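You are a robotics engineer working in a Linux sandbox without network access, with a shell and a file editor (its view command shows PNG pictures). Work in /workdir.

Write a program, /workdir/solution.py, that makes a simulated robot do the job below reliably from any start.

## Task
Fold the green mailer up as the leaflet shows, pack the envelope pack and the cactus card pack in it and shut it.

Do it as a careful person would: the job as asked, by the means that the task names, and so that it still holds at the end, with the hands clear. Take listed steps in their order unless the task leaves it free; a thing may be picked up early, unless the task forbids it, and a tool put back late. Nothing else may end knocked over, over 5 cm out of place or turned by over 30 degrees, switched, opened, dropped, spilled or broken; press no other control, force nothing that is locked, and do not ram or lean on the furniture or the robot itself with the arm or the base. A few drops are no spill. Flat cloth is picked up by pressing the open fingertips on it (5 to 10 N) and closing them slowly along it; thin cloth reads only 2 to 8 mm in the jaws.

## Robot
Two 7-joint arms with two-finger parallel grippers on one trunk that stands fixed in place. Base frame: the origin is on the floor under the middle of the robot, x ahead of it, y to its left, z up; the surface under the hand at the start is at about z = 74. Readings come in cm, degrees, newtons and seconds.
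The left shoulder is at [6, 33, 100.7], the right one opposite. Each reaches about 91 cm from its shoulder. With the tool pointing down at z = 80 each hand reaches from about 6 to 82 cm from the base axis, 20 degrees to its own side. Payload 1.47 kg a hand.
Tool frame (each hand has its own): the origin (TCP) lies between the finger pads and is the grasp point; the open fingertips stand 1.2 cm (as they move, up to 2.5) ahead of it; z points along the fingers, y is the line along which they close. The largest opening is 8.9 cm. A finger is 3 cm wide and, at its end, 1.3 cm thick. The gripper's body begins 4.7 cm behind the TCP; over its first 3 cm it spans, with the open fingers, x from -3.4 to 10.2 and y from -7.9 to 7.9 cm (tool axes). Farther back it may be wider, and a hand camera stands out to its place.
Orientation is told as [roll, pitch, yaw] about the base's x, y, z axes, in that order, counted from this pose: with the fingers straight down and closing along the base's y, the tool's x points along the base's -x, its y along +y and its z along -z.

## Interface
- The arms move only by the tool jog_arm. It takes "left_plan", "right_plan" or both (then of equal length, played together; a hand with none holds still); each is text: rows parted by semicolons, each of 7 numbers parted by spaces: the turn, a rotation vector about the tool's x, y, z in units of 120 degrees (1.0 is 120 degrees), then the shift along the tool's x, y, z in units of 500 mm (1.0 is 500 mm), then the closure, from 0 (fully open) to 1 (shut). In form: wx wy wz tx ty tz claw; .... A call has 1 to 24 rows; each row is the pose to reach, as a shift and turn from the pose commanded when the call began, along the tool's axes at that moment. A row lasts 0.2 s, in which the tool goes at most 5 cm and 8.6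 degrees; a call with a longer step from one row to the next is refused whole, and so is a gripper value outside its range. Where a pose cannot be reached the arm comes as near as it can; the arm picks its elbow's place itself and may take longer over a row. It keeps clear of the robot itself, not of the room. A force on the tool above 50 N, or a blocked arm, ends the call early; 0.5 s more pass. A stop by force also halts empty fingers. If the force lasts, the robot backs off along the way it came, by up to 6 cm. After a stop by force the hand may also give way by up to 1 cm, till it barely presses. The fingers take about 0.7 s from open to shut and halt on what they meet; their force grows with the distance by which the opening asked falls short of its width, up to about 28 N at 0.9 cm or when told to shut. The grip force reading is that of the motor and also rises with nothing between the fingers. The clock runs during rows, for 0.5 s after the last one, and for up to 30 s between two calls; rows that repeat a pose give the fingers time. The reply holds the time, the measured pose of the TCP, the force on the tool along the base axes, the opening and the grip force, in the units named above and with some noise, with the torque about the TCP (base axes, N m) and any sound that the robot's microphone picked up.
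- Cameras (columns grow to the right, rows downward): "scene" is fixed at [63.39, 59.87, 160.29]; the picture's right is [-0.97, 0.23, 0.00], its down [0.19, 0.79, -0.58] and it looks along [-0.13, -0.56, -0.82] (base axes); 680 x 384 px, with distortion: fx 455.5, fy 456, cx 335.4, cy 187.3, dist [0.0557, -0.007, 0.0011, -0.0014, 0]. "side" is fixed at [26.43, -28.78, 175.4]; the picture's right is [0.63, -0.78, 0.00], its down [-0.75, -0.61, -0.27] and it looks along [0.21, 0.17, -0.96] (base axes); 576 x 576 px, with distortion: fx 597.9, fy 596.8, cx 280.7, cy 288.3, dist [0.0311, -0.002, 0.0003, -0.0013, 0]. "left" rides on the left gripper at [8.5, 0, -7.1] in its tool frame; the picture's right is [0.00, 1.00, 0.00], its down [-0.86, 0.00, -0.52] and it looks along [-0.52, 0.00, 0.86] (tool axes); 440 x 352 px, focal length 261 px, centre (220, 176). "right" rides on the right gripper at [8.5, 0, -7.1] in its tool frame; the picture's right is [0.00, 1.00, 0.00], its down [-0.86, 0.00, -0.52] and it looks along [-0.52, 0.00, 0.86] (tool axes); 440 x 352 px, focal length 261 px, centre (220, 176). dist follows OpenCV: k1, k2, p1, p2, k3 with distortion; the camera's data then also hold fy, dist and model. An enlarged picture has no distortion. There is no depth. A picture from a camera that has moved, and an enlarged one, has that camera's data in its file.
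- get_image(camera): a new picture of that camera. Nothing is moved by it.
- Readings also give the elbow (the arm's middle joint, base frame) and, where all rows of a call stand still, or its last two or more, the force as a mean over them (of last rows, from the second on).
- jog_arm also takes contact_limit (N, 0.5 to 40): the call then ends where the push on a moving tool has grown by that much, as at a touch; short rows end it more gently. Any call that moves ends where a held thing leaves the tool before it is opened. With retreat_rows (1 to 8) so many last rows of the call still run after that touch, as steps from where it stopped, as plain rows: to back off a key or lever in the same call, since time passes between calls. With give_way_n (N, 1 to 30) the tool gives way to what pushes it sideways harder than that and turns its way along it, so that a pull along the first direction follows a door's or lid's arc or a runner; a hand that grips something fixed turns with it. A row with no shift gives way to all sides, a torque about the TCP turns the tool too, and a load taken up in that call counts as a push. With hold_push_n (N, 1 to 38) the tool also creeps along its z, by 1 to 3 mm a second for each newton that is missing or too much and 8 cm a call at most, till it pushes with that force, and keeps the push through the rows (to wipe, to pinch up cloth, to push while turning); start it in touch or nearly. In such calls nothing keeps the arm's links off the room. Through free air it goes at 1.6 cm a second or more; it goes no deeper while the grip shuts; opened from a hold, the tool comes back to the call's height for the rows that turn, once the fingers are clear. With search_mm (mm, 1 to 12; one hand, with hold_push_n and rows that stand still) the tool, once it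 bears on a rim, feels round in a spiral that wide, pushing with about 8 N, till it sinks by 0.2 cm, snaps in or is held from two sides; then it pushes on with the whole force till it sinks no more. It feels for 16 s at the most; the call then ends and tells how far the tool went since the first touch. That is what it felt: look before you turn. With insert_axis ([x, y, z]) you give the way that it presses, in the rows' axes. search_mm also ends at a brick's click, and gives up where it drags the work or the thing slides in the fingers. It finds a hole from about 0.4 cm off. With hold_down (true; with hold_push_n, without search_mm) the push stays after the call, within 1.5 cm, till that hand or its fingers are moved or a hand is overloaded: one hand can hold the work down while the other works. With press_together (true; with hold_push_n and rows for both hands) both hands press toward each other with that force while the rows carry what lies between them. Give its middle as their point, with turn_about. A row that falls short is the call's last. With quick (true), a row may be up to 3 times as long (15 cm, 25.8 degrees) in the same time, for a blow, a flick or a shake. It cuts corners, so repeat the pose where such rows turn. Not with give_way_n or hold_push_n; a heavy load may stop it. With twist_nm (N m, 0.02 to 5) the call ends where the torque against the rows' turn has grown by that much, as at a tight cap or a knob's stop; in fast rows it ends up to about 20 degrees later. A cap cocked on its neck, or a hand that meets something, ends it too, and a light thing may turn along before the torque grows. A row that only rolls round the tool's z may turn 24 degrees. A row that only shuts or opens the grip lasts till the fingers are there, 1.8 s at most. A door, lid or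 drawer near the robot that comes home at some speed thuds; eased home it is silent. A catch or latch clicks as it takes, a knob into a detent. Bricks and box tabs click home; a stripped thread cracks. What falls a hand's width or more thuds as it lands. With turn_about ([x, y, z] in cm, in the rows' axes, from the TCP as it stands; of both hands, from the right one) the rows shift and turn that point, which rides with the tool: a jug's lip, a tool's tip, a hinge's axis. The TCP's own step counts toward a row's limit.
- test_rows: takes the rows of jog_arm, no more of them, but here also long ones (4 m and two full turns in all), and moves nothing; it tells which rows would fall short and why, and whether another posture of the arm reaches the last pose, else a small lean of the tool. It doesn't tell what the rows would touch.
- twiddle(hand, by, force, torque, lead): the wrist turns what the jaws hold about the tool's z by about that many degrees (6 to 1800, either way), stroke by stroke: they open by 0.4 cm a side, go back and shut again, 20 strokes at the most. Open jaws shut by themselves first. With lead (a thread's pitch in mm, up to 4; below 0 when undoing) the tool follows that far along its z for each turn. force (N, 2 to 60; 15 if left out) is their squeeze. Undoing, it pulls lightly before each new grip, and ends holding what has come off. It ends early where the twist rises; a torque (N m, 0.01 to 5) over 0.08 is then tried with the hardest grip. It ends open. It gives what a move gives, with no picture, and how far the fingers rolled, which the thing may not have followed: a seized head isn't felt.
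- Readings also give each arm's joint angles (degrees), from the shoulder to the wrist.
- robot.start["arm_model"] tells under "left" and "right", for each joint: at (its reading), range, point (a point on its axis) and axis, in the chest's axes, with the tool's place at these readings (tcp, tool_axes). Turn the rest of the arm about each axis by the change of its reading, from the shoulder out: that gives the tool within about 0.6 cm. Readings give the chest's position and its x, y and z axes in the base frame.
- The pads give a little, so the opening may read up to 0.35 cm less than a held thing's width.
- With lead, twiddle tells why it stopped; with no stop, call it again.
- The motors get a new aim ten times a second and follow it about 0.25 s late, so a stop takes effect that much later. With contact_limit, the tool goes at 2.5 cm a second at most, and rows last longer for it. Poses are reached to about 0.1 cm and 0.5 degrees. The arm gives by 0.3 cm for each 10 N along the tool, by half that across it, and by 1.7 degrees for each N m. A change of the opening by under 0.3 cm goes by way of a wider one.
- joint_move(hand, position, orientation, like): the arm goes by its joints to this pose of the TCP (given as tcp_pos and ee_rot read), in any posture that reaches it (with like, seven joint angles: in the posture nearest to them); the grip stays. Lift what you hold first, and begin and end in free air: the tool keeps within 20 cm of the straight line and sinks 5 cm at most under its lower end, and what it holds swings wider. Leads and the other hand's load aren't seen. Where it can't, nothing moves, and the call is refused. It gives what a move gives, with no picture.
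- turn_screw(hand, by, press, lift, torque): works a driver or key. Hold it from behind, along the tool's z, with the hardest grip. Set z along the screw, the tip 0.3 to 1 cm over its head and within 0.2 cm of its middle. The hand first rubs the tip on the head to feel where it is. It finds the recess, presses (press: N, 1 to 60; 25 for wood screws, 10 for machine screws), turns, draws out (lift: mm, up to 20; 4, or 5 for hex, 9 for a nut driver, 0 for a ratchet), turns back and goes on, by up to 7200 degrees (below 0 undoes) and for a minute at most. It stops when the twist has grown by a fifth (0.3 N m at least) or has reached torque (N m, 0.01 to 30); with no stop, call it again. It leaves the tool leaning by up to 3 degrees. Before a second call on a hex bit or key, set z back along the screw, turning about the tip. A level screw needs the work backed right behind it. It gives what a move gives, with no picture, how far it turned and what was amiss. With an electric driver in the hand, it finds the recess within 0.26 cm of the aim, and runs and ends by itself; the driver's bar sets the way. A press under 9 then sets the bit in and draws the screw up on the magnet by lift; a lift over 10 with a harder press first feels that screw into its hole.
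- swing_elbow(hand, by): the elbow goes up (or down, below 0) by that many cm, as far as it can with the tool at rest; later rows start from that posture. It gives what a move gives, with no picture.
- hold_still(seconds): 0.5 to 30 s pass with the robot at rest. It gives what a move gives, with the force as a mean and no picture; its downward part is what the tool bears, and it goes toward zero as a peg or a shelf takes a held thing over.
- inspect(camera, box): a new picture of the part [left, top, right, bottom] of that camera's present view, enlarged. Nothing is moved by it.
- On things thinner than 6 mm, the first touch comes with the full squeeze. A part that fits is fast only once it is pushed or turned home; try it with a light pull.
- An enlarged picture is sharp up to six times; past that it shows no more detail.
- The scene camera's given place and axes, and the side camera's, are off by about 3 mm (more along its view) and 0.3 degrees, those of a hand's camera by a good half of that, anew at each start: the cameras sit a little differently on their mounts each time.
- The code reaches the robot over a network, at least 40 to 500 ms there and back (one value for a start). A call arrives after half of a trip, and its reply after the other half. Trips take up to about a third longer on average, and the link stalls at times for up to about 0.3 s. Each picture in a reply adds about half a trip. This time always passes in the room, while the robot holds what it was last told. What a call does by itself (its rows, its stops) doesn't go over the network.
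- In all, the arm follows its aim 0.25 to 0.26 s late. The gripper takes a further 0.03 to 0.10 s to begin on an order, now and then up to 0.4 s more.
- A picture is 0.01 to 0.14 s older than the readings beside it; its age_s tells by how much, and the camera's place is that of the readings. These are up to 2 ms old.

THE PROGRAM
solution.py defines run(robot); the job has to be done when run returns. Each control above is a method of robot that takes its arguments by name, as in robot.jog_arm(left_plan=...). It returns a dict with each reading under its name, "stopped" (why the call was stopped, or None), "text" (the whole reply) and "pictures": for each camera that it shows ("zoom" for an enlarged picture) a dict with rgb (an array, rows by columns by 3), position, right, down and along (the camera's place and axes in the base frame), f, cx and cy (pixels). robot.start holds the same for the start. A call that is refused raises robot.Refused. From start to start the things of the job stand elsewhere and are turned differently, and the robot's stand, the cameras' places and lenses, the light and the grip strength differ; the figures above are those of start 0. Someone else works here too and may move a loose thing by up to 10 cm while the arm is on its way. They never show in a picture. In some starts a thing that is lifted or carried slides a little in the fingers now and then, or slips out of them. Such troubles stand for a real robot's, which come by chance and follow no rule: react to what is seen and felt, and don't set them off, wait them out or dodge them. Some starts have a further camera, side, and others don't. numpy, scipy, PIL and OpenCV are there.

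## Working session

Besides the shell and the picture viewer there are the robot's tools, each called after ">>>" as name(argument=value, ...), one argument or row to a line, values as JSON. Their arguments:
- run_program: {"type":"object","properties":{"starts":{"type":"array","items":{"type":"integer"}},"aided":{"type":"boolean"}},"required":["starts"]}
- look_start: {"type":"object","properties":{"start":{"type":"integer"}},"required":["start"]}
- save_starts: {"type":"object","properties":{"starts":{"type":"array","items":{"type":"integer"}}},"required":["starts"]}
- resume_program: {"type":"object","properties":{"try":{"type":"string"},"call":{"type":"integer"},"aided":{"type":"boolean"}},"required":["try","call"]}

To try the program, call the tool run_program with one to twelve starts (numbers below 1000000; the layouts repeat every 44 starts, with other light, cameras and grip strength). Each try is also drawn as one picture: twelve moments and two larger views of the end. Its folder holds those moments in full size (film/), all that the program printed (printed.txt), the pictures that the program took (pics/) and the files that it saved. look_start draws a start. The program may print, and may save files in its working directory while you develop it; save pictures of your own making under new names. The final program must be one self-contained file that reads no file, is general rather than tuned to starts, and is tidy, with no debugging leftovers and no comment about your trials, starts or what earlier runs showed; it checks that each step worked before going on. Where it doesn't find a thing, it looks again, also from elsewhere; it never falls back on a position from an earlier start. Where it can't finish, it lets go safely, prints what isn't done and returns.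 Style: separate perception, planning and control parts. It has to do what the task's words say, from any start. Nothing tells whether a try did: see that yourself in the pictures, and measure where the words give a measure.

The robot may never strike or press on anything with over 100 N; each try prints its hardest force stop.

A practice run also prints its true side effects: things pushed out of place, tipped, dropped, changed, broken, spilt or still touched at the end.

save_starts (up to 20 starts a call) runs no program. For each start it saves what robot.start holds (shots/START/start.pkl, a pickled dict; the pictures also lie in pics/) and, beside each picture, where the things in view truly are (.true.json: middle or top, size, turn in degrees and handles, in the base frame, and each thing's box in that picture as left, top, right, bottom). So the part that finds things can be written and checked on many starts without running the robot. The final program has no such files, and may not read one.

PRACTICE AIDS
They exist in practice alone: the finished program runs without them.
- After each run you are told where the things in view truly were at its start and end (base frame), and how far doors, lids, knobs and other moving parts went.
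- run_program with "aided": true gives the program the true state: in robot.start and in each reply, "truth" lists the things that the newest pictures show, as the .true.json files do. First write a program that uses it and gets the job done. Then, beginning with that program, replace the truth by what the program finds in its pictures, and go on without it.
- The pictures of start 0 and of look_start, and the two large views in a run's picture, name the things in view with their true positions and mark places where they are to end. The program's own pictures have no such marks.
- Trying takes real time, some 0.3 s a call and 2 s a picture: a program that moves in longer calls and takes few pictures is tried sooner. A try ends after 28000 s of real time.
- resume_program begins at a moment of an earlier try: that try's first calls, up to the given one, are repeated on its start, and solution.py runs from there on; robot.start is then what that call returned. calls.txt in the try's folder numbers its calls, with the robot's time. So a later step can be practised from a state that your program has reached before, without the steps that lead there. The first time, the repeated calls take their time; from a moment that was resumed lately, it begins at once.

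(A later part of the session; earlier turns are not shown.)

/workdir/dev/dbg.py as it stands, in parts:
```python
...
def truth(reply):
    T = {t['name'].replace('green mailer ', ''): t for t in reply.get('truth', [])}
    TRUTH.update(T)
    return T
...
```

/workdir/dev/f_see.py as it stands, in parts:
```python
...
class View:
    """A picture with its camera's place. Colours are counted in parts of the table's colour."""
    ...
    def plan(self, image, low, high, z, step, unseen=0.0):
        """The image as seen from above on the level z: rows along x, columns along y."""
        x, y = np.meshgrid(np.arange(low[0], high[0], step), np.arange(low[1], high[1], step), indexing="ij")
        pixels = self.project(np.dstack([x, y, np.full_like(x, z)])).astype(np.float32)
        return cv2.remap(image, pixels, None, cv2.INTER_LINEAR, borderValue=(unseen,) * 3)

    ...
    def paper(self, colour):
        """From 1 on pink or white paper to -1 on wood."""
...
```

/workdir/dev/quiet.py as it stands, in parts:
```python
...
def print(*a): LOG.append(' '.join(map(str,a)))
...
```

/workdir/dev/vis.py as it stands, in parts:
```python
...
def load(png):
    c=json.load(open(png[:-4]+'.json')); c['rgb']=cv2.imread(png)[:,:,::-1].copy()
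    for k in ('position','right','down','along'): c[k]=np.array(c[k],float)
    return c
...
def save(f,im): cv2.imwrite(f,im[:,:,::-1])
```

```bash
cd /workdir; for f in e12 e16 e17 e18 e19 e10 dbg quiet clear vis; do echo "#### $f"; cat dev/$f.py; done; cat mk.sh lg.sh zs.py; cat /tmp/c.py
```

```text
#### e12
def tipped(box,pose,angle):
    foot,turn=box.world((0,WALL_V,0)),rot(box.axes[:,0],-angle)
    return Pose(foot+turn@(pose.pos-foot),turn@pose.axes,pose.opening)
def flap_pose(box, side, out, up, lean, opening, finger, v=-3.0):
    sign = SIGN[side]
    upright = box.pose((0, 0, 0), BACK, 10, FRONT).axes
    axes = rot(box.axes[:, 1], sign * lean) @ upright
    edge = sign * (opening / 2 if finger == "outer" else -opening / 2 - 0.65)
    return Pose(box.world((sign * out, v, up)) - axes @ (0, edge, tip_ahead(opening)), axes, opening)
def arc(B,h,a,op=0,t=0): return tipped(B,flap_pose(B,h,SIDE_U+8.15*cos(a),8.15*sin(a),58,op,'inner'),t)
def lift(A,B,h):
    o=other(h); g=A.aim[o]; T=36
    fp=lambda u,w,t=T:tipped(B,flap_pose(B,h,u,w,58,0,'inner'),t)
    A.travel(h,fp(24.5,3.2,t=0),92)
    A.move({o:[tipped(B,g,a) for a in (12,24,T)],h:[fp(24.5,w,t=t) for w,t in ((1.5,12),(-.6,24),(-2.9,T))]},speed=8,spin=25); show(A,B,'tipped')
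    for s in ((17.7,-2.9),(17.3,.6)):
        A.go(h,fp(*s),speed=8); show(A,B,'under',[h])
    A.move({h:[arc(B,h,12,t=24),arc(B,h,20,t=12),arc(B,h,28)],o:[tipped(B,g,a) for a in (24,12,0)]},speed=8,spin=25); show(A,B,'down')
def roll(A,B,h):
    A.go(h,*[arc(B,h,*s) for s in ((40,0),(55,.5),(70,2),(83,3.6),(95,4.6))],speed=6); show(A,B,'up')
    for p in flap_roll(B,h)[1:]:
        A.go(h,p,speed=6,spin=30); show(A,B,'flap',[h])
        if np.linalg.norm(A.force(h))>8: break
    else:
        A.go(h,flap_pose(B,h,9.05,2.4,0,0.5,'outer').opened(0)); show(A,B,'pinch')
    snap(A,B,'scene',span=14)
    A.go(h,A.aim[h].opened(3)); A.go(h,A.aim[h].moved(Z*8)); show(A,B,'off',[h])
    snap(A,B,span=14)
def ear_hold(A,B,h):
    up=B.pose((SIGN[h]*9.2,2.2,2.4),BACK if h=='left' and 0 else FRONT,20,FRONT,1.0)
    if abs(wrist_twist(h,up))>150: up=B.pose((SIGN[h]*9.2,2.2,2.4),BACK,32,FRONT,1.0)
    p=tipped(B,up,24).opened(4)
    A.travel(h,p.moved(-5*p.axes[:,2]),92); A.go(h,p,speed=8); A.go(h,p.opened(0)); show(A,B,'ear',[h],True)
    A.go(h,*[tipped(B,up,a).opened(0) for a in (16,8,3)],speed=4); show(A,B,'upright',[h])
    A.press(h,9); show(A,B,'pressed',[h])
#### e16
def look(A,B,h,point,bearing,slope,dist):
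    along=-(direction(bearing)*cos(slope)+Z*sin(slope))
    axes=B.pose((0,0,0),bearing,90-slope-31.3+0,bearing).axes if 0 else B.pose((0,0,0),bearing,58.7-slope,bearing).axes
    return Pose(B.world(np.array(point)-dist*along)-axes@(8.5,0,-7.1),axes,FULL_OPENING)
def zoom(A,h,B,point,r):
    c=A.robot.get_image(camera=h)['pictures'][h]
    d=B.world(point)-np.array(c['position']); z=d@np.array(c['along'])
    x,y=c['f']*(d@np.array(c['right']))/z+c['cx'],c['f']*(d@np.array(c['down']))/z+c['cy']; k=c['f']*r/z
    A.robot.inspect(camera=h,box=[int(max(0,x-k)),int(max(0,y-k*.8)),int(min(440,x+k)),int(min(352,y+k*.8))])
def ear_grip(B,h,bw,ear,opening):
    turn,shift=folded({'back':90,h+' back ear':ear})[h+' back ear']
    out=mirrored(h,270+90-ear)
    return tipped(B,B.pose(turn[:,:2]@(SIGN[h]*(EAR_U+4.3),WALL_V+2.6)+shift,out+180,30,out,1.0),90-bw).opened(opening)
def flap_roll(box, side):
    return [flap_pose(box, side, *spot, "outer") for spot in (
        (12.3, 3.8, 58, 4.6), (9.35, 3.8, 58, 4.6), (9.3, 4.2, 30, 4.0), (9.3, 3.6, 10, 3.6), (9.3, 2.6, 0, 2.4), (9.3, 1.6, 0, 1.8))]
def ang():
    g=lambda n,d:TRUTH.get(n,{}).get('now',d)
    return g('back wall',87),g('lid',-6)
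def lid_pose(B,h,bw,psi,u,s,n,opening,finger=0):
    turn=rot(X,psi-90); out=mirrored(h,RIGHT)
    point=np.array((0,WALL_V+6*cos(bw),CARD/2+6*sin(bw)))+turn@(SIGN[h]*u,-(n-finger*opening/2),s)
    axes=B.axes@turn@B.axes.T@B.pose((0,0,0),out,65,out).axes
    return Pose(B.world(point)-axes[:,2]*tip_ahead(opening),axes,opening)
def wing(A,B,h,bw,psi):
    P=lambda u,n,op,f=1,s=7.3:lid_pose(B,h,bw,psi,u,s,n,op,f)
    A.go(h,P(18,-2.5,4.4),P(11.8,-2.5,4.4),speed=12)
    A.go(h,P(11.8,-.7,4.4),P(11.4,1.2,4.4),P(10.6,2.3,4.4),P(9,3.2,4.4),speed=6); show(A,B,'wing',[h],True)
    A.go(h,P(7.2,3.2,4.4),P(5.9,2.3,3.4),P(5.6,1.3,2.2),P(5.6,.15,.6,0).opened(0),speed=5); show(A,B,'pinched')
def lid(A,B):
    snap(A,B,'scene',span=16); snap(A,B,span=16); bw,l=ang(); psi=bw+l; print(bw,l)
    fly(A,'left',lid_pose(B,'left',bw,psi,16,11.7,0,4)); A.go('left',lid_pose(B,'left',bw,psi,7.1,7.6,0,4),speed=8); A.go('left',lid_pose(B,'left',bw,psi,7.1,7.6,0,.3).opened(0)); show(A,B,'lid held',['left'],True)
    T=lambda a,gap=0:against(B,{'back':bw,'lid':l,'tuck':a},'tuck',(5.2,TUCK_V+3.8),RIGHT,65,RIGHT,gap)
    fly(A,'right',T(0,1.5).moved(-7*T(0).axes[:,2])); A.go('right',T(0,1.5),speed=10)
    A.go('right',*map(T,(0,20,40,60,80,100,118,118)),speed=7); show(A,B,'tuck',joints=True)
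    A.go('right',T(100),T(80),T(70).moved(-10*T(0).axes[:,2]),speed=10); show(A,B,'off',['right'])
    wing(A,B,'right',bw,psi)
    A.go('left',lid_pose(B,'left',bw,psi,7.1,7.6,0,3)); A.go('left',lid_pose(B,'left',bw,psi,17,11.7,0,4),speed=12)
    wing(A,B,'left',bw,psi); snap(A,B,'scene',span=16)
    H=lambda h,p,n=.15,op=.6,u=5.6:lid_pose(B,h,bw,p,u,7.3+(u-5.6)*.3,n,op).opened(0 if op<1 else op)
    A.move({h:[H(h,p) for p in (90,105,120,135)] for h in HANDS},speed=6,spin=20); show(A,B,'lowered',joints=True)
    A.go('right',H('right',135,-.5,2)); A.go('right',H('right',135,-.5,2,16),speed=8); show(A,B,'let go',['right'])
    K=lambda p,a,r,gap=0:against(B,{'back':bw,'lid':p-bw,'tuck':a},'tuck',(-1.5,TUCK_V+r),-45,45,-45,gap)
    fly(A,'right',K(135,55,4.4,2.5),high=100)
    for steps in (((135,60,4.4),(137,80,4.4),(141,100,4.4),(147,112,4.2)),((153,112,3.5),(159,106,2.4))):
        A.move({'right':[K(*s) for s in steps],'left':[H('left',s[0]) for s in steps]},speed=4,spin=15); show(A,B,'tucked',joints=True)
    D=lambda p,gap=0:against(B,{'back':bw,'lid':p-bw},'lid',(0,LID_V+9.3),-45,25,-45,gap)
    A.go('right',K(159,106,2.4,2),K(159,106,-3,2),D(159,1.5),D(159,.1),speed=8); show(A,B,'on top'); snap(A,B,span=14)
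    A.go('left',H('left',159,-.6,2)); A.go('left',H('left',159,-.6,2,16),speed=6); show(A,B,'let go')
    A.go('right',D(166),D(172),D(176),speed=3); show(A,B,'down',['right']); A.press('right',6); show(A,B,'shut',['right']); A.wait(15)
    A.go('right',A.aim['right'].moved(Z*10),speed=6); show(A,B,'off',[]); park(A,'left'); park(A,'right'); snap(A,B,span=14); A.wait(30); snap(A,B,'scene',span=14)
def run(robot):
    A=resume(robot)
    A.go('left',A.aim['left'].moved(Z*12))
    move_pack(A,'cactus card pack',Frame(37,-29,74,0)); move_pack(A,'envelope pack',Frame(51,-29,74,0)); park(A,'right')
    carry(A,Frame(45,3,74,-90))
    B=true_frame(A); grip_wall(A,B,'left'); B=true_frame(A); ears(A,B,'right'); release(A,B,'left'); park(A,'left')
    B=true_frame(A); grip_wall(A,B,'right'); B=true_frame(A); ears(A,B,'left'); ear_hold(A,B,'left')
    release(A,B,'right'); B=true_frame(A)
    flap(A,B,'right',9.9)
    release(A,B,'left'); B=true_frame(A)
    flap(A,B,'left',SIDE_U)
    release(A,B,'left'); park(A,'left',B); release(A,B,'right'); B=true_frame(A)
    fly(A,'right',look(A,B,'right',(-8.6,-2,4),RIGHT,45,24)); zoom(A,'right',B,(-8.6,0,2),7)
    for k,name in enumerate(('envelope pack','cactus card pack')):
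        park(A,'right'); move_pack(A,name,Frame(*B.world((0,.3,0)),B.yaw+90),height=.15+1.6*k)
    park(A,'right'); B=true_frame(A); lid(A,B)
#### e17
def fine(A,tag,h='right'):
    T=truth(A.reading); g=lambda n:TRUTH[h+' '+n]['now']
    print(tag,'t=%.1f'%A.reading['t'],B0.local(A.measured(h).tip()).round(2),(B0.axes.T@A.force(h)).round(1),'w%.2f g%.0f'%(A.reading[h+'_grip_width'],A.reading[h+'_grasp_force']),'ow %.1f top %.1f in %.1f'%(g('outer wall'),g('wall top'),g('inner wall')),'yaw',TRUTH['green mailer']['yaw'],note(A))
def flap_pose(box, side, out, up, lean, opening, finger, v=-2.0):
    sign = SIGN[side]
    axes = rot(box.axes[:, 1], sign * lean) @ box.pose((0, 0, 0), BACK, 17, FRONT).axes
    edge = sign * (opening / 2 if finger == "outer" else -opening / 2 - 0.65)
    return Pose(box.world((sign * out, v, up)) - axes @ (0, edge, tip_ahead(opening)), axes, opening)
def flap(A,B,h,foot):
    o=other(h); g=A.aim[o]; R=25
    fly(A,h,at_flap(B,h,15.5,-1.5,R,0,'inner'))
    A.go(o,*[rocked(B,g,o,a,foot) for a in (8,16,R)],speed=5,spin=20); show(A,B,'rocked')
    A.go(h,*[at_flap(B,h,r,n,R,0,'inner') for r,n in ((10.3,-1.5),(10,.8),(8.4,3))],speed=8); show(A,B,'tilt',[h])
    A.go(h,*[at_flap(B,h,r,n,R,0,'inner') for r,n in ((6.4,3.85),(4.6,3.85))],speed=8); show(A,B,'fold',[h])
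    A.move({o:[rocked(B,g,o,a,foot) for a in (R,16,8,0)],h:[at_flap(B,h,5,0,a,w,'outer') for a,w in ((R,10),(16,24),(8,38),(0,52))]},speed=6,spin=20); show(A,B,'down')
    A.go(h,*[at_flap(B,h,r,-.1,0,w,'outer',op) for r,w,op in ((4.7,65,4.2),(4.3,78,4.4),(3.9,88,4.6))],speed=6); show(A,B,'up',[h],True)
    for p in flap_roll(B,h)[2:5]:
        A.go(h,p,speed=6,spin=30); show(A,B,'flap',[h],True)
def run(robot):
    global B0
    A=resume(robot); B=B0=true_frame(A); h='right'; print(B.origin,B.yaw)
    flap(A,B,h,9.9); B=B0=true_frame(A); fine(A,'start')
    for op in (2.0,1.6,1.25,.9,.55):
        A.go(h,flap_pose(B,h,9.15,2.7,0,max(op,.6),'outer').opened(op)); fine(A,'op%.2f'%op)
    A.wait(3); fine(A,'wait')
    for k in range(3):
        A.go(h,A.aim[h].moved(-Z*.2),speed=1); fine(A,'down')
    A.go(h,A.aim[h].opened(0)); fine(A,'shut')
    for op in (.5,.85,1.2):
        A.go(h,A.aim[h].opened(op)); fine(A,'re%.1f'%op)
    for op in (1.6,2,3):
        A.go(h,A.aim[h].opened(op)); fine(A,'re%.1f'%op)
    A.go(h,A.aim[h].moved(Z*8)); fine(A,'off'); A.wait(5); fine(A,'later')
    A.robot.inspect(camera='left',box=[0,0,440,352])
#### e18
def run(robot):
    global B0
    A=resume(robot); B=B0=true_frame(A); h='right'; print(B.origin,B.yaw)
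    flap(A,B,h,9.9); B=B0=true_frame(A); fine(A,'start')
    P=lambda w,op:flap_pose(B,h,9.15,w,0,max(op,.6),'outer').opened(op)
    A.go(h,P(3.3,2.4)); fine(A,'raised')
    for op in (.25,0):
        A.go(h,P(3.3,op)); fine(A,'shut')
        for w in (3,2.7,2.4,2.1,1.8):
            A.go(h,P(w,op),P(w,op),speed=1); fine(A,'slide')
            if A.force(h)[2]>32: break
        A.wait(3); fine(A,'wait')
        A.go(h,A.aim[h].opened(.9)); fine(A,'loose')
        A.go(h,P(3.3,.9),speed=3); fine(A,'raised')
    A.go(h,A.aim[h].opened(3)); A.go(h,A.aim[h].moved(Z*8)); fine(A,'off'); B=B0=true_frame(A)
    p=B.pose((8.7,-1.5,7.0),RIGHT,20,RIGHT); fly(A,h,p,high=92); 
    A.press(h,0); fine(A,'touch')
    for k in range(4):
        q=A.aim[h].moved(-Z*.16); A.go(h,q,q,q,q,q,speed=1); fine(A,'down')
        if A.force(h)[2]>20: break
    A.go(h,A.aim[h].moved(Z*2),speed=2); fine(A,'up'); A.wait(3); fine(A,'later')
    p=B.pose((6.5,-1.5,4.8),RIGHT,0,RIGHT); A.go(h,p.moved(Z*4),p,speed=6)
    for k in range(5):
        q=p.moved(B.axes@(1+.25*k,0,0)); A.go(h,q,q,q,speed=1); fine(A,'pull')
        if np.linalg.norm(A.force(h))>5: break
    A.go(h,p,p.moved(Z*5),speed=6); fine(A,'end')
#### e19
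import json
def camera_pose(point,bearing,slope,dist):
    W=Frame(0,0,0,0); axes=W.pose((0,0,0),bearing,58.7-slope,bearing).axes
    return Pose(np.array(point)+dist*(direction(bearing)*cos(slope)+Z*sin(slope))-axes@(8.5,0,-7.1),axes,FULL_OPENING)
def run(robot):
    A=Arms(robot); truth(robot.start)
    for h,y in (('left',25),('right',-15)):
        fly(A,h,camera_pose((58,y,74),0,90,55),high=100); print(h,A.reading['t'],A.reading[h+'_joint angles'])
    for h in HANDS: truth(robot.get_image(camera=h))
    for n in ('envelope pack','cactus card pack'):
        c=robot.get_image(camera='right')['pictures']['right'] if n[0]=='e' else c
        d=np.array(TRUTH[n]['centre'])-np.array(c['position']); z=d@np.array(c['along'])
        x,y=c['f']*(d@np.array(c['right']))/z+c['cx'],c['f']*(d@np.array(c['down']))/z+c['cy']
        robot.inspect(camera='right',box=[int(x-55),int(y-44),int(x+55),int(y+44)])
    json.dump(TRUTH,open('truth.json','w'))
#### e10

CORNER={-134:(78.2,15.6,0,4),-119:(76,18,0,3),-122:(71.6,12.6,-9,2),-110:(69.2,13.8,-1,1.5),4:(68,5.5,2,1.5)}
def jam(A):
    robot=A.robot; B0=Frame(*TRUTH['green mailer']['centre'][:2],74,TRUTH['green mailer']['yaw'])
    c=CORNER[min(CORNER,key=lambda k:abs(k-B0.yaw))]; C=Frame(*c[:2],74,c[2])
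    A.travel('right',Frame(35,-30,74,0).pose((0,0,25),0),100)
    B=true_frame(A)
    at=(0,9,CARD); d=np.array([-10,0,0.])
    cam=min((90,270),key=lambda c:abs(wrist_twist('left',B.pose(at,c))))
    p=B.pose(at,cam,opening=FULL_OPENING)
    A.travel('left',p.moved(Z*.7),85); A.press('left',14); p=A.aim['left']
    r=A.move({'left':[Pose(p.pos+d,p.axes,FULL_OPENING)]},speed=4,hold_push_n=14)
    A.go('left',A.aim['left'].moved(Z*3))
    B=true_frame(A); C=Frame(*B.world(B0.local(C.origin))[:2],74,C.yaw+wrap(B.yaw-B0.yaw)); print(C.origin,C.yaw)
    P=np.array([0,-c[3],0]); Hw=B.world((3,2,CARD)); b=math.degrees(math.atan2(*(C.world(P)-Hw)[1::-1]))-C.yaw; print('pull',b)
    p=C.pose(C.local(Hw),b+180)
    if abs(wrist_twist('left',p))>160: p=C.pose(C.local(Hw),b+90)
    push=lambda s:C.pose(P+(0.9,0,1.5)+s*direction(b),40,45,230)
    A.travel('left',p.moved(Z*.7),78)
    A.travel('right',push(-2.5),90)
    A.press('left',20)
    print(A.move({'left':[A.aim['left']]*12},hold_push_n=35,hold_down=True))
    show(A,C,'ready',joints=True)
    snap(A,C,'scene',7,(0,0,0))
    s=0; A.move({'right':[push(s)]*3},speed=3); t0=A.reading['t']
    for k in range(30):
        f=-(C.axes.T@A.force('right'))@direction(b)
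        if k>3 and f<6: print('FREE'); break
        s+=np.clip((25-f)*.09,-.5,1.0)
        r=A.move({'right':[push(s)]*3},speed=3)
        if r: print(r); break
        A.wait(1 if k<3 else 10)
        if k%3==0: show(A,C,'%.1f'%s)
        if s>9: break
    show(A,C,'end %.1f'%s)
    A.go('right',push(s-5)); snap(A,C,'scene',7,s*.5*direction(b))
def chain(A):
    A.travel('right',Frame(35,-30,74,0).pose((0,0,25),270),100)
    B=drag(A,Frame(39.5,15.3,74,0))
    back_wall(A); snap(A,B,'scene')
    front_wall(A); snap(A,B,'scene')
    carry(A,Frame(41,5,74,-90))
    B=true_frame(A); park(A,'left',B)
    grip_wall(A,B,'right'); B=true_frame(A); ears(A,B,'left'); release(A,B,'right'); park(A,'right',B)
    B=true_frame(A); grip_wall(A,B,'left'); B=true_frame(A); ears(A,B,'right'); snap(A,B,span=16)
    flap(A,B,'right')
def run(robot):
    A=Arms(robot); truth(robot.start)
    (jam if TRUTH['green mailer']['centre'][2]>74.15 else chain)(A)
#### dbg


np.set_printoptions(precision=2, suppress=True, linewidth=200)
TRUTH, SEEN = {}, {}
def truth(reply):
    T = {t['name'].replace('green mailer ', ''): t for t in reply.get('truth', [])}
    TRUTH.update(T)
    return T
def short(n): return ''.join(w[0] for w in n.split()) if ' ' in n else n
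def state(reply):
    T = truth(reply); m = T.get('green mailer', {})
    out = ''
    p = (m.get('centre'), m.get('yaw'), m.get('tilt'))
    if m and (SEEN.get('p') is None or np.abs(np.r_[p[0], p[1] / 5, p[2] / 5] - SEEN['p']).max() > .25):
        SEEN['p'] = np.r_[p[0], p[1] / 5, p[2] / 5]; out = '%s %s %s ' % p
    for n, t in T.items():
        if 'now' in t and abs(t['now'] - SEEN.get(n, 0)) > 1.5: SEEN[n] = t['now']; out += '%s=%.0f ' % (short(n), t['now'])
    return out
def true_frame(A, cams=('side', 'scene')):
    for cam in cams:
        try: T = truth(A.robot.get_image(camera=cam))
        except A.robot.Refused: continue
        if 'green mailer' in T: break
    m = T['green mailer']; yaw = m['yaw']
    for n, off in (('back wall', 0), ('front wall', 180), ('left outer wall', -90), ('right outer wall', 90)):
        if n in T and min(abs(T[n]['axis'][0]), abs(T[n]['axis'][1])) < .5:
            yaw = wrap(math.degrees(math.atan2(T[n]['axis'][1], T[n]['axis'][0])) + off); break
    return Frame(m['centre'][0], m['centre'][1], 74.0, yaw)
def note(A):
    return ' | '.join(l[:240] for l in A.reading['text'].split('\n') if not l.startswith(('t:', 'left_', 'right_', 'chest')) and 'joints allow' not in l and 'stops so far' not in l and l.strip())
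def show(A, B, tag, hands=HANDS, joints=False):
    s = '%s t=%.0f' % (tag, A.reading['t'])
    for h in hands:
        s += ' %s%s F%s w%.1f' % (h[0].upper(), B.local(A.measured(h).tip()).round(1), (B.axes.T @ A.force(h)).round(1), A.reading[h + '_grip_width'])
        if joints: s += ' ' + str(np.round(A.reading[h + '_joint angles']).astype(int))
    print(s, state(A.reading), note(A))
def snap(A, B, cam='side', span=26, centre=(0, 0, 5)):
    c = A.robot.start['pictures'].get(cam) or A.robot.get_image(camera=cam)['pictures'][cam]
    d = B.world(centre) - np.array(c['position']); z = d @ np.array(c['along'])
    x, y = c['f'] * (d @ np.array(c['right'])) / z + c['cx'], c['f'] * (d @ np.array(c['down'])) / z + c['cy']
    r = c['f'] * span / z; H, W = c['rgb'].shape[:2]
    reply = A.robot.inspect(camera=cam, box=[int(max(0, x - r)), int(max(0, y - r)), int(min(W, x + r)), int(min(H, y + r))])
    print('   snap', state(reply))
def resume(robot):
    pics=robot.start.get('pictures',{}); robot.start=robot.hold_still(seconds=.5); robot.start['pictures']={}
    A=Arms(robot); truth(robot.start)
    for h in HANDS:
        if A.aim[h].opening<.5: A.aim[h]=A.aim[h].opened(0)
    return A
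#### quiet

import builtins
LOG=[]; ARMS=[]
_init=Arms.__init__
def _i(self,r): _init(self,r); ARMS.append(self)
Arms.__init__=_i
def print(*a): LOG.append(' '.join(map(str,a)))
_run=run
def run(robot):
    try: _run(robot)
    except Exception as e:
        import traceback; LOG.append(' < '.join('%s:%d'%(f.name,f.lineno) for f in traceback.extract_tb(e.__traceback__)[::-1])+' '+repr(e)[:400]+' || '+(note(ARMS[-1]) if ARMS else ''))
    finally:
        open('log.txt','w').write('\n'.join(LOG)+'\n'); builtins.print(LOG[-1][-300:])
class Spy:
    def __init__(s,r): s.__dict__['r']=r
    def __setattr__(s,k,v): setattr(s.r,k,v)
    def __getattr__(s,k):
        f=getattr(s.r,k)
        if k not in ('jog_arm','hold_still','joint_move'): return f
        def g(**kw):
            r=f(**kw)
            for l in r['text'].split('\n'):
                if re.search('click|sound|thud|hear|snap',l): print('   SOUND t=%.1f'%r['t'],l[:200])
            return r
        return g
_run2=run
def run(robot): _run2(Spy(robot))
#### clear
"""Offline tools: hand model, clearance to panels, IK, drawing."""
exec(open('/workdir/dev/geo.py').read())
np.set_printoptions(precision=2, suppress=True, linewidth=200)
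def hand_boxes(opening):
    a,h=tip_ahead(opening),opening/2
    B={}
    for s,n in ((1,'+'),(-1,'-')):
        for name,x,y0,y1,z0,z1 in (('pad',1.5,h,h+.65,a-.9,a),('finger',1.5,h,h+1.25,a-4,a-.9),('joint',1.5,h+.2,h+2,a-5.2,a-4),
                              ('link',1.5,h+.6,h+3.3,a-6.6,a-5.2),('knuckle',.7,5,8.3,-8.6,-4.3)):
            B[name+n]=((-x,min(s*y0,s*y1),z0),(x,max(s*y0,s*y1),z1))
    B['body']=((-3.4,-5,-12),(3.4,5,-4.7))
    B['camera']=((7,-2.3,-10.1),(10.3,2.3,-6.2))
    B['stalk']=((3.4,-1,-12),(7,1,-9))
    B['backbox']=((-5.7,-1.8,-12),(-3.4,1.8,-7.9))
    B['wrist']=((-4.5,-4.5,-28),(4.5,4.5,-12))
    return B
def poly_points(P,step=.3):
    """points on a planar polygon"""
    e1=P[1]-P[0]; e1/=np.linalg.norm(e1); n=np.zeros(3)
    for i in range(len(P)): n+=np.cross(P[i],P[(i+1)%len(P)])
    n/=np.linalg.norm(n); e2=np.cross(n,e1)
    q=np.c_[(P-P[0])@e1,(P-P[0])@e2].astype(np.float32)
    g=np.stack(np.meshgrid(np.arange(q[:,0].min(),q[:,0].max(),step*2),np.arange(q[:,1].min(),q[:,1].max(),step*2)),-1).reshape(-1,2)
    g=np.array([p for p in g if cv2.pointPolygonTest(q,(float(p[0]),float(p[1])),False)>=0]).reshape(-1,2)
    pts=[P[0]+g[:,:1]*e1+g[:,1:]*e2]
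    for i in range(len(P)):
        a,b=P[i],P[(i+1)%len(P)]; k=max(2,int(np.linalg.norm(b-a)/step)); pts.append(np.linspace(a,b,k))
    return np.vstack(pts)
FLAT={n:poly_points(np.c_[np.array(p[3],float),np.zeros(len(p[3]))]) for n,p in PANELS.items()}
def panel_points(angles):
    return {n:FLAT[n]@r.T+t for n,(r,t) in folded(angles).items()}
def box_dist(pts,lo,hi):
    lo,hi=np.array(lo),np.array(hi); d=np.abs(pts-(lo+hi)/2)-(hi-lo)/2
    return np.linalg.norm(np.maximum(d,0),axis=1)+np.minimum(d.max(1),0)
def corners(lo,hi): return np.array([[x,y,z] for x in (lo[0],hi[0]) for y in (lo[1],hi[1]) for z in (lo[2],hi[2])])
def hand_points(pose,step=1.):
    out=[]
    for lo,hi in hand_boxes(pose.opening).values():
        g=np.stack(np.meshgrid(*[np.linspace(l,h,max(2,int((h-l)/step)+1)) for l,h in zip(lo,hi)]),-1).reshape(-1,3); out.append(g)
    return np.vstack(out)@pose.axes.T+pose.pos
def clearance(pose,pts,skip=()):
    """pts: name->points (same frame as pose). returns sorted [(dist,part,thing)]"""
    out=[]
    for part,(lo,hi) in hand_boxes(pose.opening).items():
        for n,p in pts.items():
            if any(part.startswith(a) and b in n for a,b in skip): continue
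            out.append((round(float(box_dist((p-pose.pos)@pose.axes,lo,hi).min()-.075),2),part,n))
        if not any(part.startswith(a) and b=='table' for a,b in skip):
            out.append((round(float((corners(lo,hi)@pose.axes.T+pose.pos)[:,2].min()),2),part,'table'))
    return sorted(out)
def brief(c,n=3):
    seen=set(); o=[]
    for d,p,t in c:
        if t not in seen: seen.add(t); o.append('%s/%s %.1f'%(p,t,d))
    return ', '.join(o[:n])
# ---- arm
M=eval(open('/workdir/dev/arm_model.txt').read()); CHEST=np.array([0,0,100.7])
def fk(h,q):
    m=M[h]; R=np.eye(3); t=np.zeros(3); ax=[]; pt=[]
    for i in range(7):
        a=np.array(m['axis'][i]); a=a/np.linalg.norm(a); p=np.array(m['point'][i])
        ax.append(R@a); pt.append(R@p+t+CHEST)
        r=rot(a,q[i]-m['at'][i]); t=t+R@(p-r@p); R=R@r
    return R@np.array(m['tcp'])+t+CHEST,R@np.array(m['tool_axes']).T,np.array(ax),np.array(pt)
def ik(h,q,pose,n=30):
    q=np.array(q,float); lo,hi=np.array(M[h]['range']).T
    for _ in range(n):
        p,R,ax,pt=fk(h,q)
        e=np.r_[(pose.pos-p)/30,Rotation.from_matrix(pose.axes@R.T).as_rotvec()]
        J=np.vstack([np.cross(ax,p-pt).T/30,ax.T])
        Jp=J.T@np.linalg.inv(J@J.T+1e-3*np.eye(6))
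        mid=np.array(M[h]['at'])*[1,0,0,1,0,1,0]; 
        push=-np.sign(q-(lo+hi)/2)*np.maximum(0,25-np.minimum(q-lo,hi-q))*.1
        push[2]-=.005*q[2]
        dq=np.degrees(Jp@e)+(np.eye(7)-Jp@J)@push
        q=np.clip(q+dq*min(1,10/max(1e-9,np.abs(dq).max())),lo,hi)
    p,R,_,_=fk(h,q)
    return q,np.linalg.norm(p-pose.pos),turn_between(R,pose.axes)
def draw(items,eye=(-.5,-1,.8),centre=(0,0,6),s=11,size=(520,440)):
    """items: list of (polygon, colour)"""
    d=np.array(eye,float); d/=np.linalg.norm(d); r=np.cross(Z,d) if abs(d[2])<.999 else X; r/=np.linalg.norm(r); u=np.cross(d,r)
    im=np.full((size[1],size[0],3),235,np.uint8); zb=np.full(im.shape[:2],-1e9); yy,xx=np.mgrid[:size[1],:size[0]]
    for P,col in items:
        P=np.asarray(P,float)-centre; q=np.c_[size[0]/2+s*P@r,size[1]/2-s*P@u]; z=P@d
        m=np.zeros(im.shape[:2],np.uint8); cv2.fillPoly(m,[np.round(q).astype(np.int32)],1); cv2.polylines(m,[np.round(q).astype(np.int32)],True,2)
        k=np.linalg.lstsq(np.c_[q,np.ones(len(q))],z,rcond=1e-3)[0]; zz=np.clip(k[0]*xx+k[1]*yy+k[2],z.min(),z.max())
        w=(m>0)&(zz>zb-.05); n=np.cross(P[1]-P[0],P[2]-P[1]); n/=np.linalg.norm(n)+1e-9
        im[w]=np.array(col)*(.6+.4*abs(n@np.array([.3,-.5,.81]))); im[w&(m==2)]=0; zb[w]=zz[w]
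    return im
def items_of(angles,*poses):
    it=[(P,(90,190,90)) for P in outlines(angles).values()]
    for k,pose in enumerate(poses):
        for lo,hi in hand_boxes(pose.opening).values():
            c=corners(lo,hi)@pose.axes.T+pose.pos
            for f in ((0,1,3,2),(4,5,7,6),(0,1,5,4),(2,3,7,6),(0,2,6,4),(1,3,7,5)): it.append((c[list(f)],((230,170,150),(150,170,230))[k%2]))
    return it
#### vis
import json, numpy as np, cv2
def load(png):
    c=json.load(open(png[:-4]+'.json')); c['rgb']=cv2.imread(png)[:,:,::-1].copy()
    for k in ('position','right','down','along'): c[k]=np.array(c[k],float)
    return c
def project(c,P):
    d=np.asarray(P,float)-c['position']
    z=d@c['along']; x=d@c['right']/z; y=d@c['down']/z
    if 'dist' in c:
        k1,k2,p1,p2,k3=c['dist']; r=x*x+y*y; s=1+k1*r+k2*r*r+k3*r**3
        x,y=x*s+2*p1*x*y+p2*(r+2*x*x), y*s+p1*(r+2*y*y)+2*p2*x*y
    return np.stack([c['f']*x+c['cx'],c.get('fy',c['f'])*y+c['cy']],-1)
def ortho(c,o,ex,ey,xr,yr,s):
    xs=np.arange(xr[0],xr[1],1/s); ys=np.arange(yr[1],yr[0],-1/s)
    P=np.asarray(o)+xs[None,:,None]*np.asarray(ex)+ys[:,None,None]*np.asarray(ey)
    uv=project(c,P).astype(np.float32)-0.5
    return cv2.remap(c['rgb'],uv[...,0],uv[...,1],cv2.INTER_CUBIC)
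def grid(im,xr,yr,s,step=1,lab=2):
    im=im.copy(); o=im.copy()
    for x in np.arange(np.ceil(xr[0]),xr[1],step):
        cv2.line(o,(int(round((x-xr[0])*s)),0),(int(round((x-xr[0])*s)),im.shape[0]),(255,255,0),1)
    for y in np.arange(np.ceil(yr[0]),yr[1],step):
        cv2.line(o,(0,int(round((yr[1]-y)*s))),(im.shape[1],int(round((yr[1]-y)*s))),(255,255,0),1)
    im=cv2.addWeighted(im,.8,o,.2,0)
    for x in np.arange(np.ceil(xr[0]),xr[1],step):
        if x%lab==0: cv2.putText(im,'%d'%x,(int((x-xr[0])*s)-6,12),0,.4,(255,255,255))
    for y in np.arange(np.ceil(yr[0]),yr[1],step):
        if y%lab==0: cv2.putText(im,'%d'%y,(0,int((yr[1]-y)*s)+4),0,.4,(255,255,255))
    return im
def gam(im,g=.6): return (255*(im/255.)**g).astype(np.uint8)
def save(f,im): cv2.imwrite(f,im[:,:,::-1])
#!/bin/bash
# ./mk.sh a b c  -> solution.py from dev/a.py dev/b.py ...
cd /workdir; for f in "$@"; do cat dev/$f.py; done > solution.py; python3 -c "import ast;ast.parse(open('solution.py').read())"
#!/bin/bash
cd /workdir; d=$(ls -d runs/* | tail -1); n=$(basename $d | cut -d_ -f1); for x in runs/${n}_*; do echo "== $x"; tail -n +${1:-1} $x/log.txt | cut -c1-${2:-190}; done; python3 zs.py ${3:-3} $n 2>/dev/null; date +%H:%M
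import glob,sys
from PIL import Image
fs=[f for d in sys.argv[2:] for f in sorted(glob.glob(f'runs/{d}*/pics/*zoom*.png'))]
n=int(sys.argv[1]); w=min(520,1300//n)
im=Image.new('RGB',(w*n,w*((len(fs)+n-1)//n)))
for i,f in enumerate(fs):
    a=Image.open(f); k=w/max(a.size); im.paste(a.resize((int(a.width*k),int(a.height*k)),Image.LANCZOS).point(lambda v:255*(v/255)**.7),(w*(i%n),w*(i//n)))
im.save('v/a.png')
import time,json,glob
exec(open('dev/f_geo.py').read()); exec(open('dev/f_see.py').read()); exec(open('dev/vis.py').read())
np.set_printoptions(precision=2,suppress=True)
ims=[]
for s in (0,1,2,3,4,5,7,8,12,14):
    T=json.load(open(f'runs/044_start{s}/truth.json')); t0=time.time()
    P=[load(sorted(glob.glob(f'runs/044_start{s}/pics/*_{h}.png'))[-1]) for h in HANDS]; V=[View(p) for p in P]
    err=lambda F,n,m=360:'none' if F is None else '(%.1f,%.1f,%.0f)'%(*F.origin[:2],F.yaw) if n not in T else '%.2f %.2f %.1f'%(*(F.origin[:2]-T[n]['centre'][:2]),(F.yaw-T[n]['yaw']+m/2)%m-m/2)
    tab=find_table(V); S=find_stand(V,tab,Frame(tab.front+45,tab.left-50,-90),6); S1=find_stand(V[:1],tab,S.shifted((2,-2,0),3),3)
    g=find_blank(V); B,_,q=fit_mailer(V[:1],g,{},{},1)
    c=S.world((-21,-9.55,0))
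    print(s,'e %.1f L %.1f'%tab,'corner %.1f %.1f'%(c[0]-tab.front,c[1]-tab.left),'| S',err(S,'mailer leaflet'),'/',err(S1,'mailer leaflet'),'| B',err(B,'green mailer'),'%.3f'%q,*['| '+err(find_pack(V[1],p,(tab.front,tab.left-85),(tab.front+60,tab.left)),p.name,180) for p in PACKS],'%.1fs'%(time.time()-t0))
    im=P[0]['rgb'].copy()
    for f in [S.world(f) for f in STAND_FACES]+[np.array([(tab.front,-40,74),(tab.front,tab.left,74),(tab.front+60,tab.left,74),(tab.front+60,-40,74)])]: cv2.polylines(im,[np.int32(V[0].project(f)*8)],True,(255,0,0),1,cv2.LINE_AA,3)
    ims.append(cv2.resize(im,(275,220),interpolation=cv2.INTER_AREA))
save('v/a.png',np.vstack([np.hstack(ims[:5]),np.hstack(ims[5:])]))
```

```bash
cd /workdir; cat dev/geo.py; ls runs | tail -20; ls v
```

```text
import math
import re

import cv2
import numpy as np
from scipy import ndimage, optimize
from scipy.spatial.transform import Rotation

# ---------------------------------------------------------------- geometry

X, Y, Z = np.eye(3)
TOOL_DOWN = np.diag([-1.0, 1.0, -1.0])
HANDS = ("left", "right")
FULL_OPENING = 8.9


def sin(deg):
    return math.sin(math.radians(deg))


def cos(deg):
    return math.cos(math.radians(deg))


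def wrap(deg):
    return (deg + 180.0) % 360.0 - 180.0


def rot(axis, deg):
    """Rotation matrix about a unit axis."""
    x, y, z = axis
    k = np.array([[0, -z, y], [z, 0, -x], [-y, x, 0]])
    return np.eye(3) + sin(deg) * k + (1 - cos(deg)) * k @ k


def turn_between(a, b):
    return math.degrees(math.acos(min(1.0, max(-1.0, (np.trace(a.T @ b) - 1) / 2))))


def tip_ahead(opening):
    """How far the fingertips stand ahead of the TCP; the fingers swing on links."""
    return -1.75 + math.sqrt(4.2 ** 2 - (opening / 2 - 1.45) ** 2) + 0.25 * max(0.0, 1 - opening / 4)


class Pose:
    """A pose of a hand: TCP, tool axes as columns, and the opening of the jaws."""

    def __init__(self, pos, axes, opening):
        self.pos, self.axes, self.opening = np.array(pos, float), axes, opening

    def moved(self, shift):
        return Pose(self.pos + shift, self.axes, self.opening)

    def opened(self, opening):
        return Pose(self.pos, self.axes, opening)

    def tip(self):
        return self.pos + tip_ahead(self.opening) * self.axes[:, 2]


class Frame:
    """A frame that stands on the table. For the mailer: u right, v to the lid, w up."""

    def __init__(self, x, y, z, yaw):
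        self.origin, self.yaw, self.axes = np.array([x, y, z], float), yaw, rot(Z, yaw)

    def world(self, points):
        return np.asarray(points, float) @ self.axes.T + self.origin

    def local(self, points):
        return (np.asarray(points, float) - self.origin) @ self.axes

    def pose(self, point, camera, lean=0.0, towards=0.0, opening=0.0, at=(0.0, 0.0)):
        """The pose that puts the spot `at` (tool x, y) of the fingertips on `point`.

        The hand's camera sticks out to the bearing `camera`; the hand then leans
        by `lean` degrees from the vertical to the bearing `towards`.
        """
        axes = self.axes @ rot((-sin(towards), cos(towards), 0), lean) @ rot(Z, camera + 180) @ TOOL_DOWN
        return Pose(self.world(point) - axes @ (at[0], at[1], tip_ahead(opening)), axes, opening)


# ---------------------------------------------------------------- the mailer

CARD = 0.15
WALL_V, WALL_H = 5.85, 6.0
EAR_U, SIDE_U, ROLL_U, INNER_U, FLAP_END = 8.85, 9.07, 15.08, 15.56, 21.5
LID_V, TUCK_V, TUCK_END, WING_U = 11.85, 23.35, 28.75, 8.26


def mailer_panels():
    """name: (parent, point on the hinge, hinge axis, outline in the flat blank)."""
    def both(half):
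        return half + [(-u, v) for u, v in half[::-1]]

    panels = {
        "base": (None, None, None, both([(SIDE_U, -WALL_V), (SIDE_U, WALL_V)])),
        "front": ("base", (0, -WALL_V), -X, both([(1.1, -LID_V), (EAR_U, -LID_V), (EAR_U, -WALL_V)])
                  + [(-0.8, -11.05), (0, -10.75), (0.8, -11.05)]),
        "back": ("base", (0, WALL_V), X, both([(EAR_U, WALL_V), (EAR_U, LID_V)])),
        "lid": ("back", (0, LID_V), X, both([(WING_U, LID_V), (WING_U, TUCK_V)])),
        "tuck": ("lid", (0, TUCK_V), X, both([(7.82, TUCK_V), (7.82, 26.7), (7.65, 27.5), (7.2, 28.15),
                                              (6.55, 28.6), (5.75, TUCK_END)])),
    }
    ear = [(EAR_U, 6.05), (13.9, 6.05), (14.35, 6.5), (14.35, 10.1), (11.9, 11.42), (EAR_U, 11.68)]
    wing = [(WING_U, 12.05), (9.1, 12.2), (9.9, 12.55), (10.9, 13.25), (11.9, 14.35), (12.75, 15.65),
            (13.48, 17.0), (13.48, 21.0), (WING_U, 22.85)]
    for side, s in (("left", -1), ("right", 1)):
        for name, parent, hinge, outline in (
                ("front ear", "front", EAR_U, [(u, -v) for u, v in ear]),
                ("back ear", "back", EAR_U, ear),
                ("outer", "base", SIDE_U, [(SIDE_U, -5.92), (ROLL_U, -5.92), (ROLL_U, 5.92), (SIDE_U, 5.92)]),
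                ("top", side + " outer", ROLL_U, [(ROLL_U, -5.65), (INNER_U, -5.65), (INNER_U, 5.65), (ROLL_U, 5.65)]),
                ("inner", side + " top", INNER_U, [(INNER_U, -5.65), (FLAP_END, -5.33), (FLAP_END, 5.33), (INNER_U, 5.65)]),
                ("wing", "lid", WING_U, wing)):
            panels[side + " " + name] = (parent, (s * hinge, 0), -s * Y, [(s * u, v) for u, v in outline])
    return panels


PANELS = mailer_panels()


def folded(angles):
    """name: (rotation, shift) of each panel in the mailer's frame, for these hinge angles."""
    placed = {}
    for name, (parent, point, axis, _) in PANELS.items():
        if parent is None:
            placed[name] = (np.eye(3), np.array([0, 0, CARD / 2]))
        else:
            turn, hinge = rot(axis, angles.get(name, 0.0)), np.array([point[0], point[1], 0.0])
            r, t = placed[parent]
            placed[name] = (r @ turn, t + r @ (hinge - turn @ hinge))
    return placed


def outlines(angles):
    """name: corners of each panel in the mailer's frame, for these hinge angles."""
    return {name: np.array(PANELS[name][3]) @ r[:, :2].T + t for name, (r, t) in folded(angles).items()}
034_start10
035_start10
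036_start10
037_start10
038_start10
039_start10
040_start10
041_start10
042_start10
043_start10
044_start0
044_start1
044_start12
044_start14
044_start2
044_start3
044_start4
044_start5
044_start7
044_start8
a.png
b.png
```

View /workdir/start0/pics/000_scene.png

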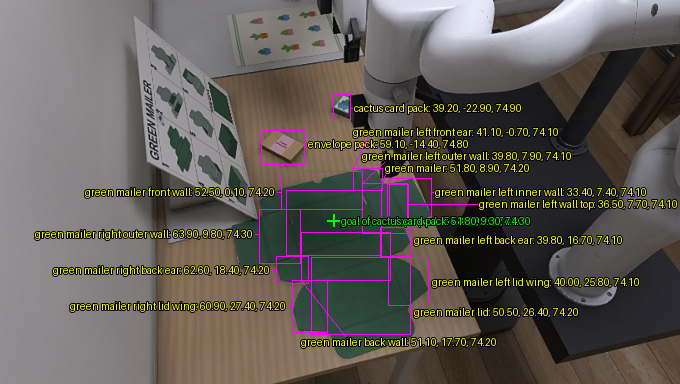

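```bash
cd /workdir; cat dev/lay.py; ls pics shots/0 shots/0/pics; python3 - <<'E'
import json,glob
for s in range(20):
    T={}
    for f in glob.glob(f'shots/{s}/pics/*.true.json'):
        d=json.load(open(f))
        d=d if isinstance(d,list) else d.get('things',d)
        for t in d: T[t['name']]=t
    g=lambda n:('%5.1f %5.1f %4.0f'%(*T[n]['centre'][:2],T[n]['yaw'])) if n in T else '-'
    print(s,'M',g('green mailer'),T['green mailer']['centre'][2],'| S',g('mailer leaflet'),'| E',g('envelope pack'),'| C',g('cactus card pack'),[n for n in T if 'mailer' not in n and 'pack' not in n])
E
```

```text
exec(open('dev/geo.py').read()); exec(open('dev/vis.py').read())
import glob,os,sys
def truths(s):
    T={}
    for f in glob.glob(f'shots/{s}/pics/*.true.json'):
        d=json.load(open(f)); d=d if isinstance(d,list) else d.get('things',d)
        for t in d: T[t['name']]=t
    return T
def top(s,xr=(20,105),yr=(-30,60),k=5,cam='scene'):
    f=f'shots/{s}/pics/000_{cam}.png'
    if not os.path.exists(f): f=f'shots/{s}/pics/000_scene.png'
    im=gam(ortho(load(f),(0,0,74),(1,0,0),(0,1,0),xr,yr,k),.7).copy(); m=truths(s)['green mailer']
    B=Frame(*m['centre'],m['yaw'])
    for n,p in outlines({}).items():
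        q=B.world(p); cv2.polylines(im,[np.int32(np.c_[(q[:,0]-xr[0])*k,(yr[1]-q[:,1])*k]*8)],True,(255,255,0),1,cv2.LINE_AA,3)
    cv2.putText(im,str(s),(5,20),0,.7,(255,0,0),2); return im
pics:

shots/0:
pics
start.pkl

shots/0/pics:
000_left.json
000_left.png
000_left.true.json
000_right.json
000_right.png
000_right.true.json
000_scene.json
000_scene.png
000_scene.true.json
000_side.json
000_side.png
000_side.true.json
0 M  51.8   8.9    4 74.2 | S - | E  59.1 -14.4  133 | C  39.2 -22.9  137 []
1 M  53.9  11.4 -116 74.2 | S - | E  64.4 -21.3  106 | C  43.5 -22.8 -164 []
2 M  43.6  23.2  -62 74.1 | S - | E  56.8  -2.8 -124 | C  42.1  -8.2  -73 []
3 M  60.2  31.1 -116 74.2 | S  82.3  -6.9  -98 | E  47.6  -1.7   79 | C  57.2 -13.8 -152 []
4 M  52.6   8.0 -119 74.2 | S  73.4 -16.8  -91 | E  54.9 -24.9 -127 | C  33.4 -19.6  130 []
5 M  58.9  26.1 -134 74.2 | S - | E  62.0  -6.3 -111 | C  48.4 -17.4 -145 []
6 M  47.8  14.5  -88 74.1 | S - | E  54.3 -16.0 -169 | C  60.9 -26.8   49 []
7 M  63.8  27.3  164 74.1 | S - | E  60.3 -19.0  129 | C  45.8 -23.1  -59 []
8 M  62.2  20.2  -79 74.1 | S - | E  70.1 -18.9 -143 | C  57.6 -24.2 -114 ['tea towel']
9 M  50.6  24.8  -61 74.1 | S - | E  47.2 -15.6   44 | C  60.2  -2.8   18 []
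10 M  43.7  13.9  -79 74.1 | S  73.9 -19.0  -90 | E  49.0 -15.3  -35 | C  37.1 -19.8  -63 []
11 M  59.4  13.9 -117 74.2 | S - | E  50.2 -14.4   69 | C  64.6 -23.8  -85 ['tea towel']
12 M  57.0  29.0 -119 74.2 | S - | E  63.5  -4.6 -167 | C  60.5 -16.9  134 []
13 M  57.1  23.3  -80 74.1 | S - | E  64.9 -12.1 -168 | C  51.4  -7.0  -39 ['tea towel']
14 M  49.9  33.8   -6 74.2 | S  77.0   8.9  -88 | E  57.4   2.7  -12 | C  41.2  -7.0 -114 []
15 M  57.0   4.7  -74 74.1 | S - | E  61.6 -25.7   67 | C  49.9 -28.3  142 []
16 M  52.5  29.4 -122 74.2 | S  77.4  -8.0  -99 | E  53.9  -5.7   61 | C  47.0 -18.1  -33 []
17 M  53.9  11.3  -73 74.2 | S  77.9 -17.1  -93 | E  55.9 -30.8   70 | C  41.7 -18.3  -73 []
18 M  46.6  29.8 -110 74.2 | S  77.6  -6.7  -91 | E  51.1 -17.1  -24 | C  47.8  -4.7  -96 []
19 M  41.2  26.7 -107 74.1 | S - | E  49.5  -3.7 -171 | C  49.2 -16.5  -76 []
```

```bash
cd /workdir; cat > /tmp/d.py <<'E'
import time,json,glob
exec(open('dev/f_geo.py').read()); exec(open('dev/f_see.py').read()); exec(open('dev/vis.py').read())
ims=[]
for s in (2,14):
    T=json.load(open(f'runs/044_start{s}/truth.json'))
    P=load(sorted(glob.glob(f'runs/044_start{s}/pics/*_right.png'))[-1]); V=View(P)
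    c=T['cactus card pack']['centre']; lo,hi=(c[0]-9,c[1]-9),(c[0]+9,c[1]+9)
    a=V.plan(P['rgb'],lo,hi,75.8,.06); b=V.plan(V.paper('white'),lo,hi,75.8,.06)
    ims.append(np.hstack([a,np.dstack([np.uint8(127*(b+1))]*3)]))
save('v/a.png',np.hstack(ims))
E
python3 /tmp/d.py
```

```text
(no output)
```

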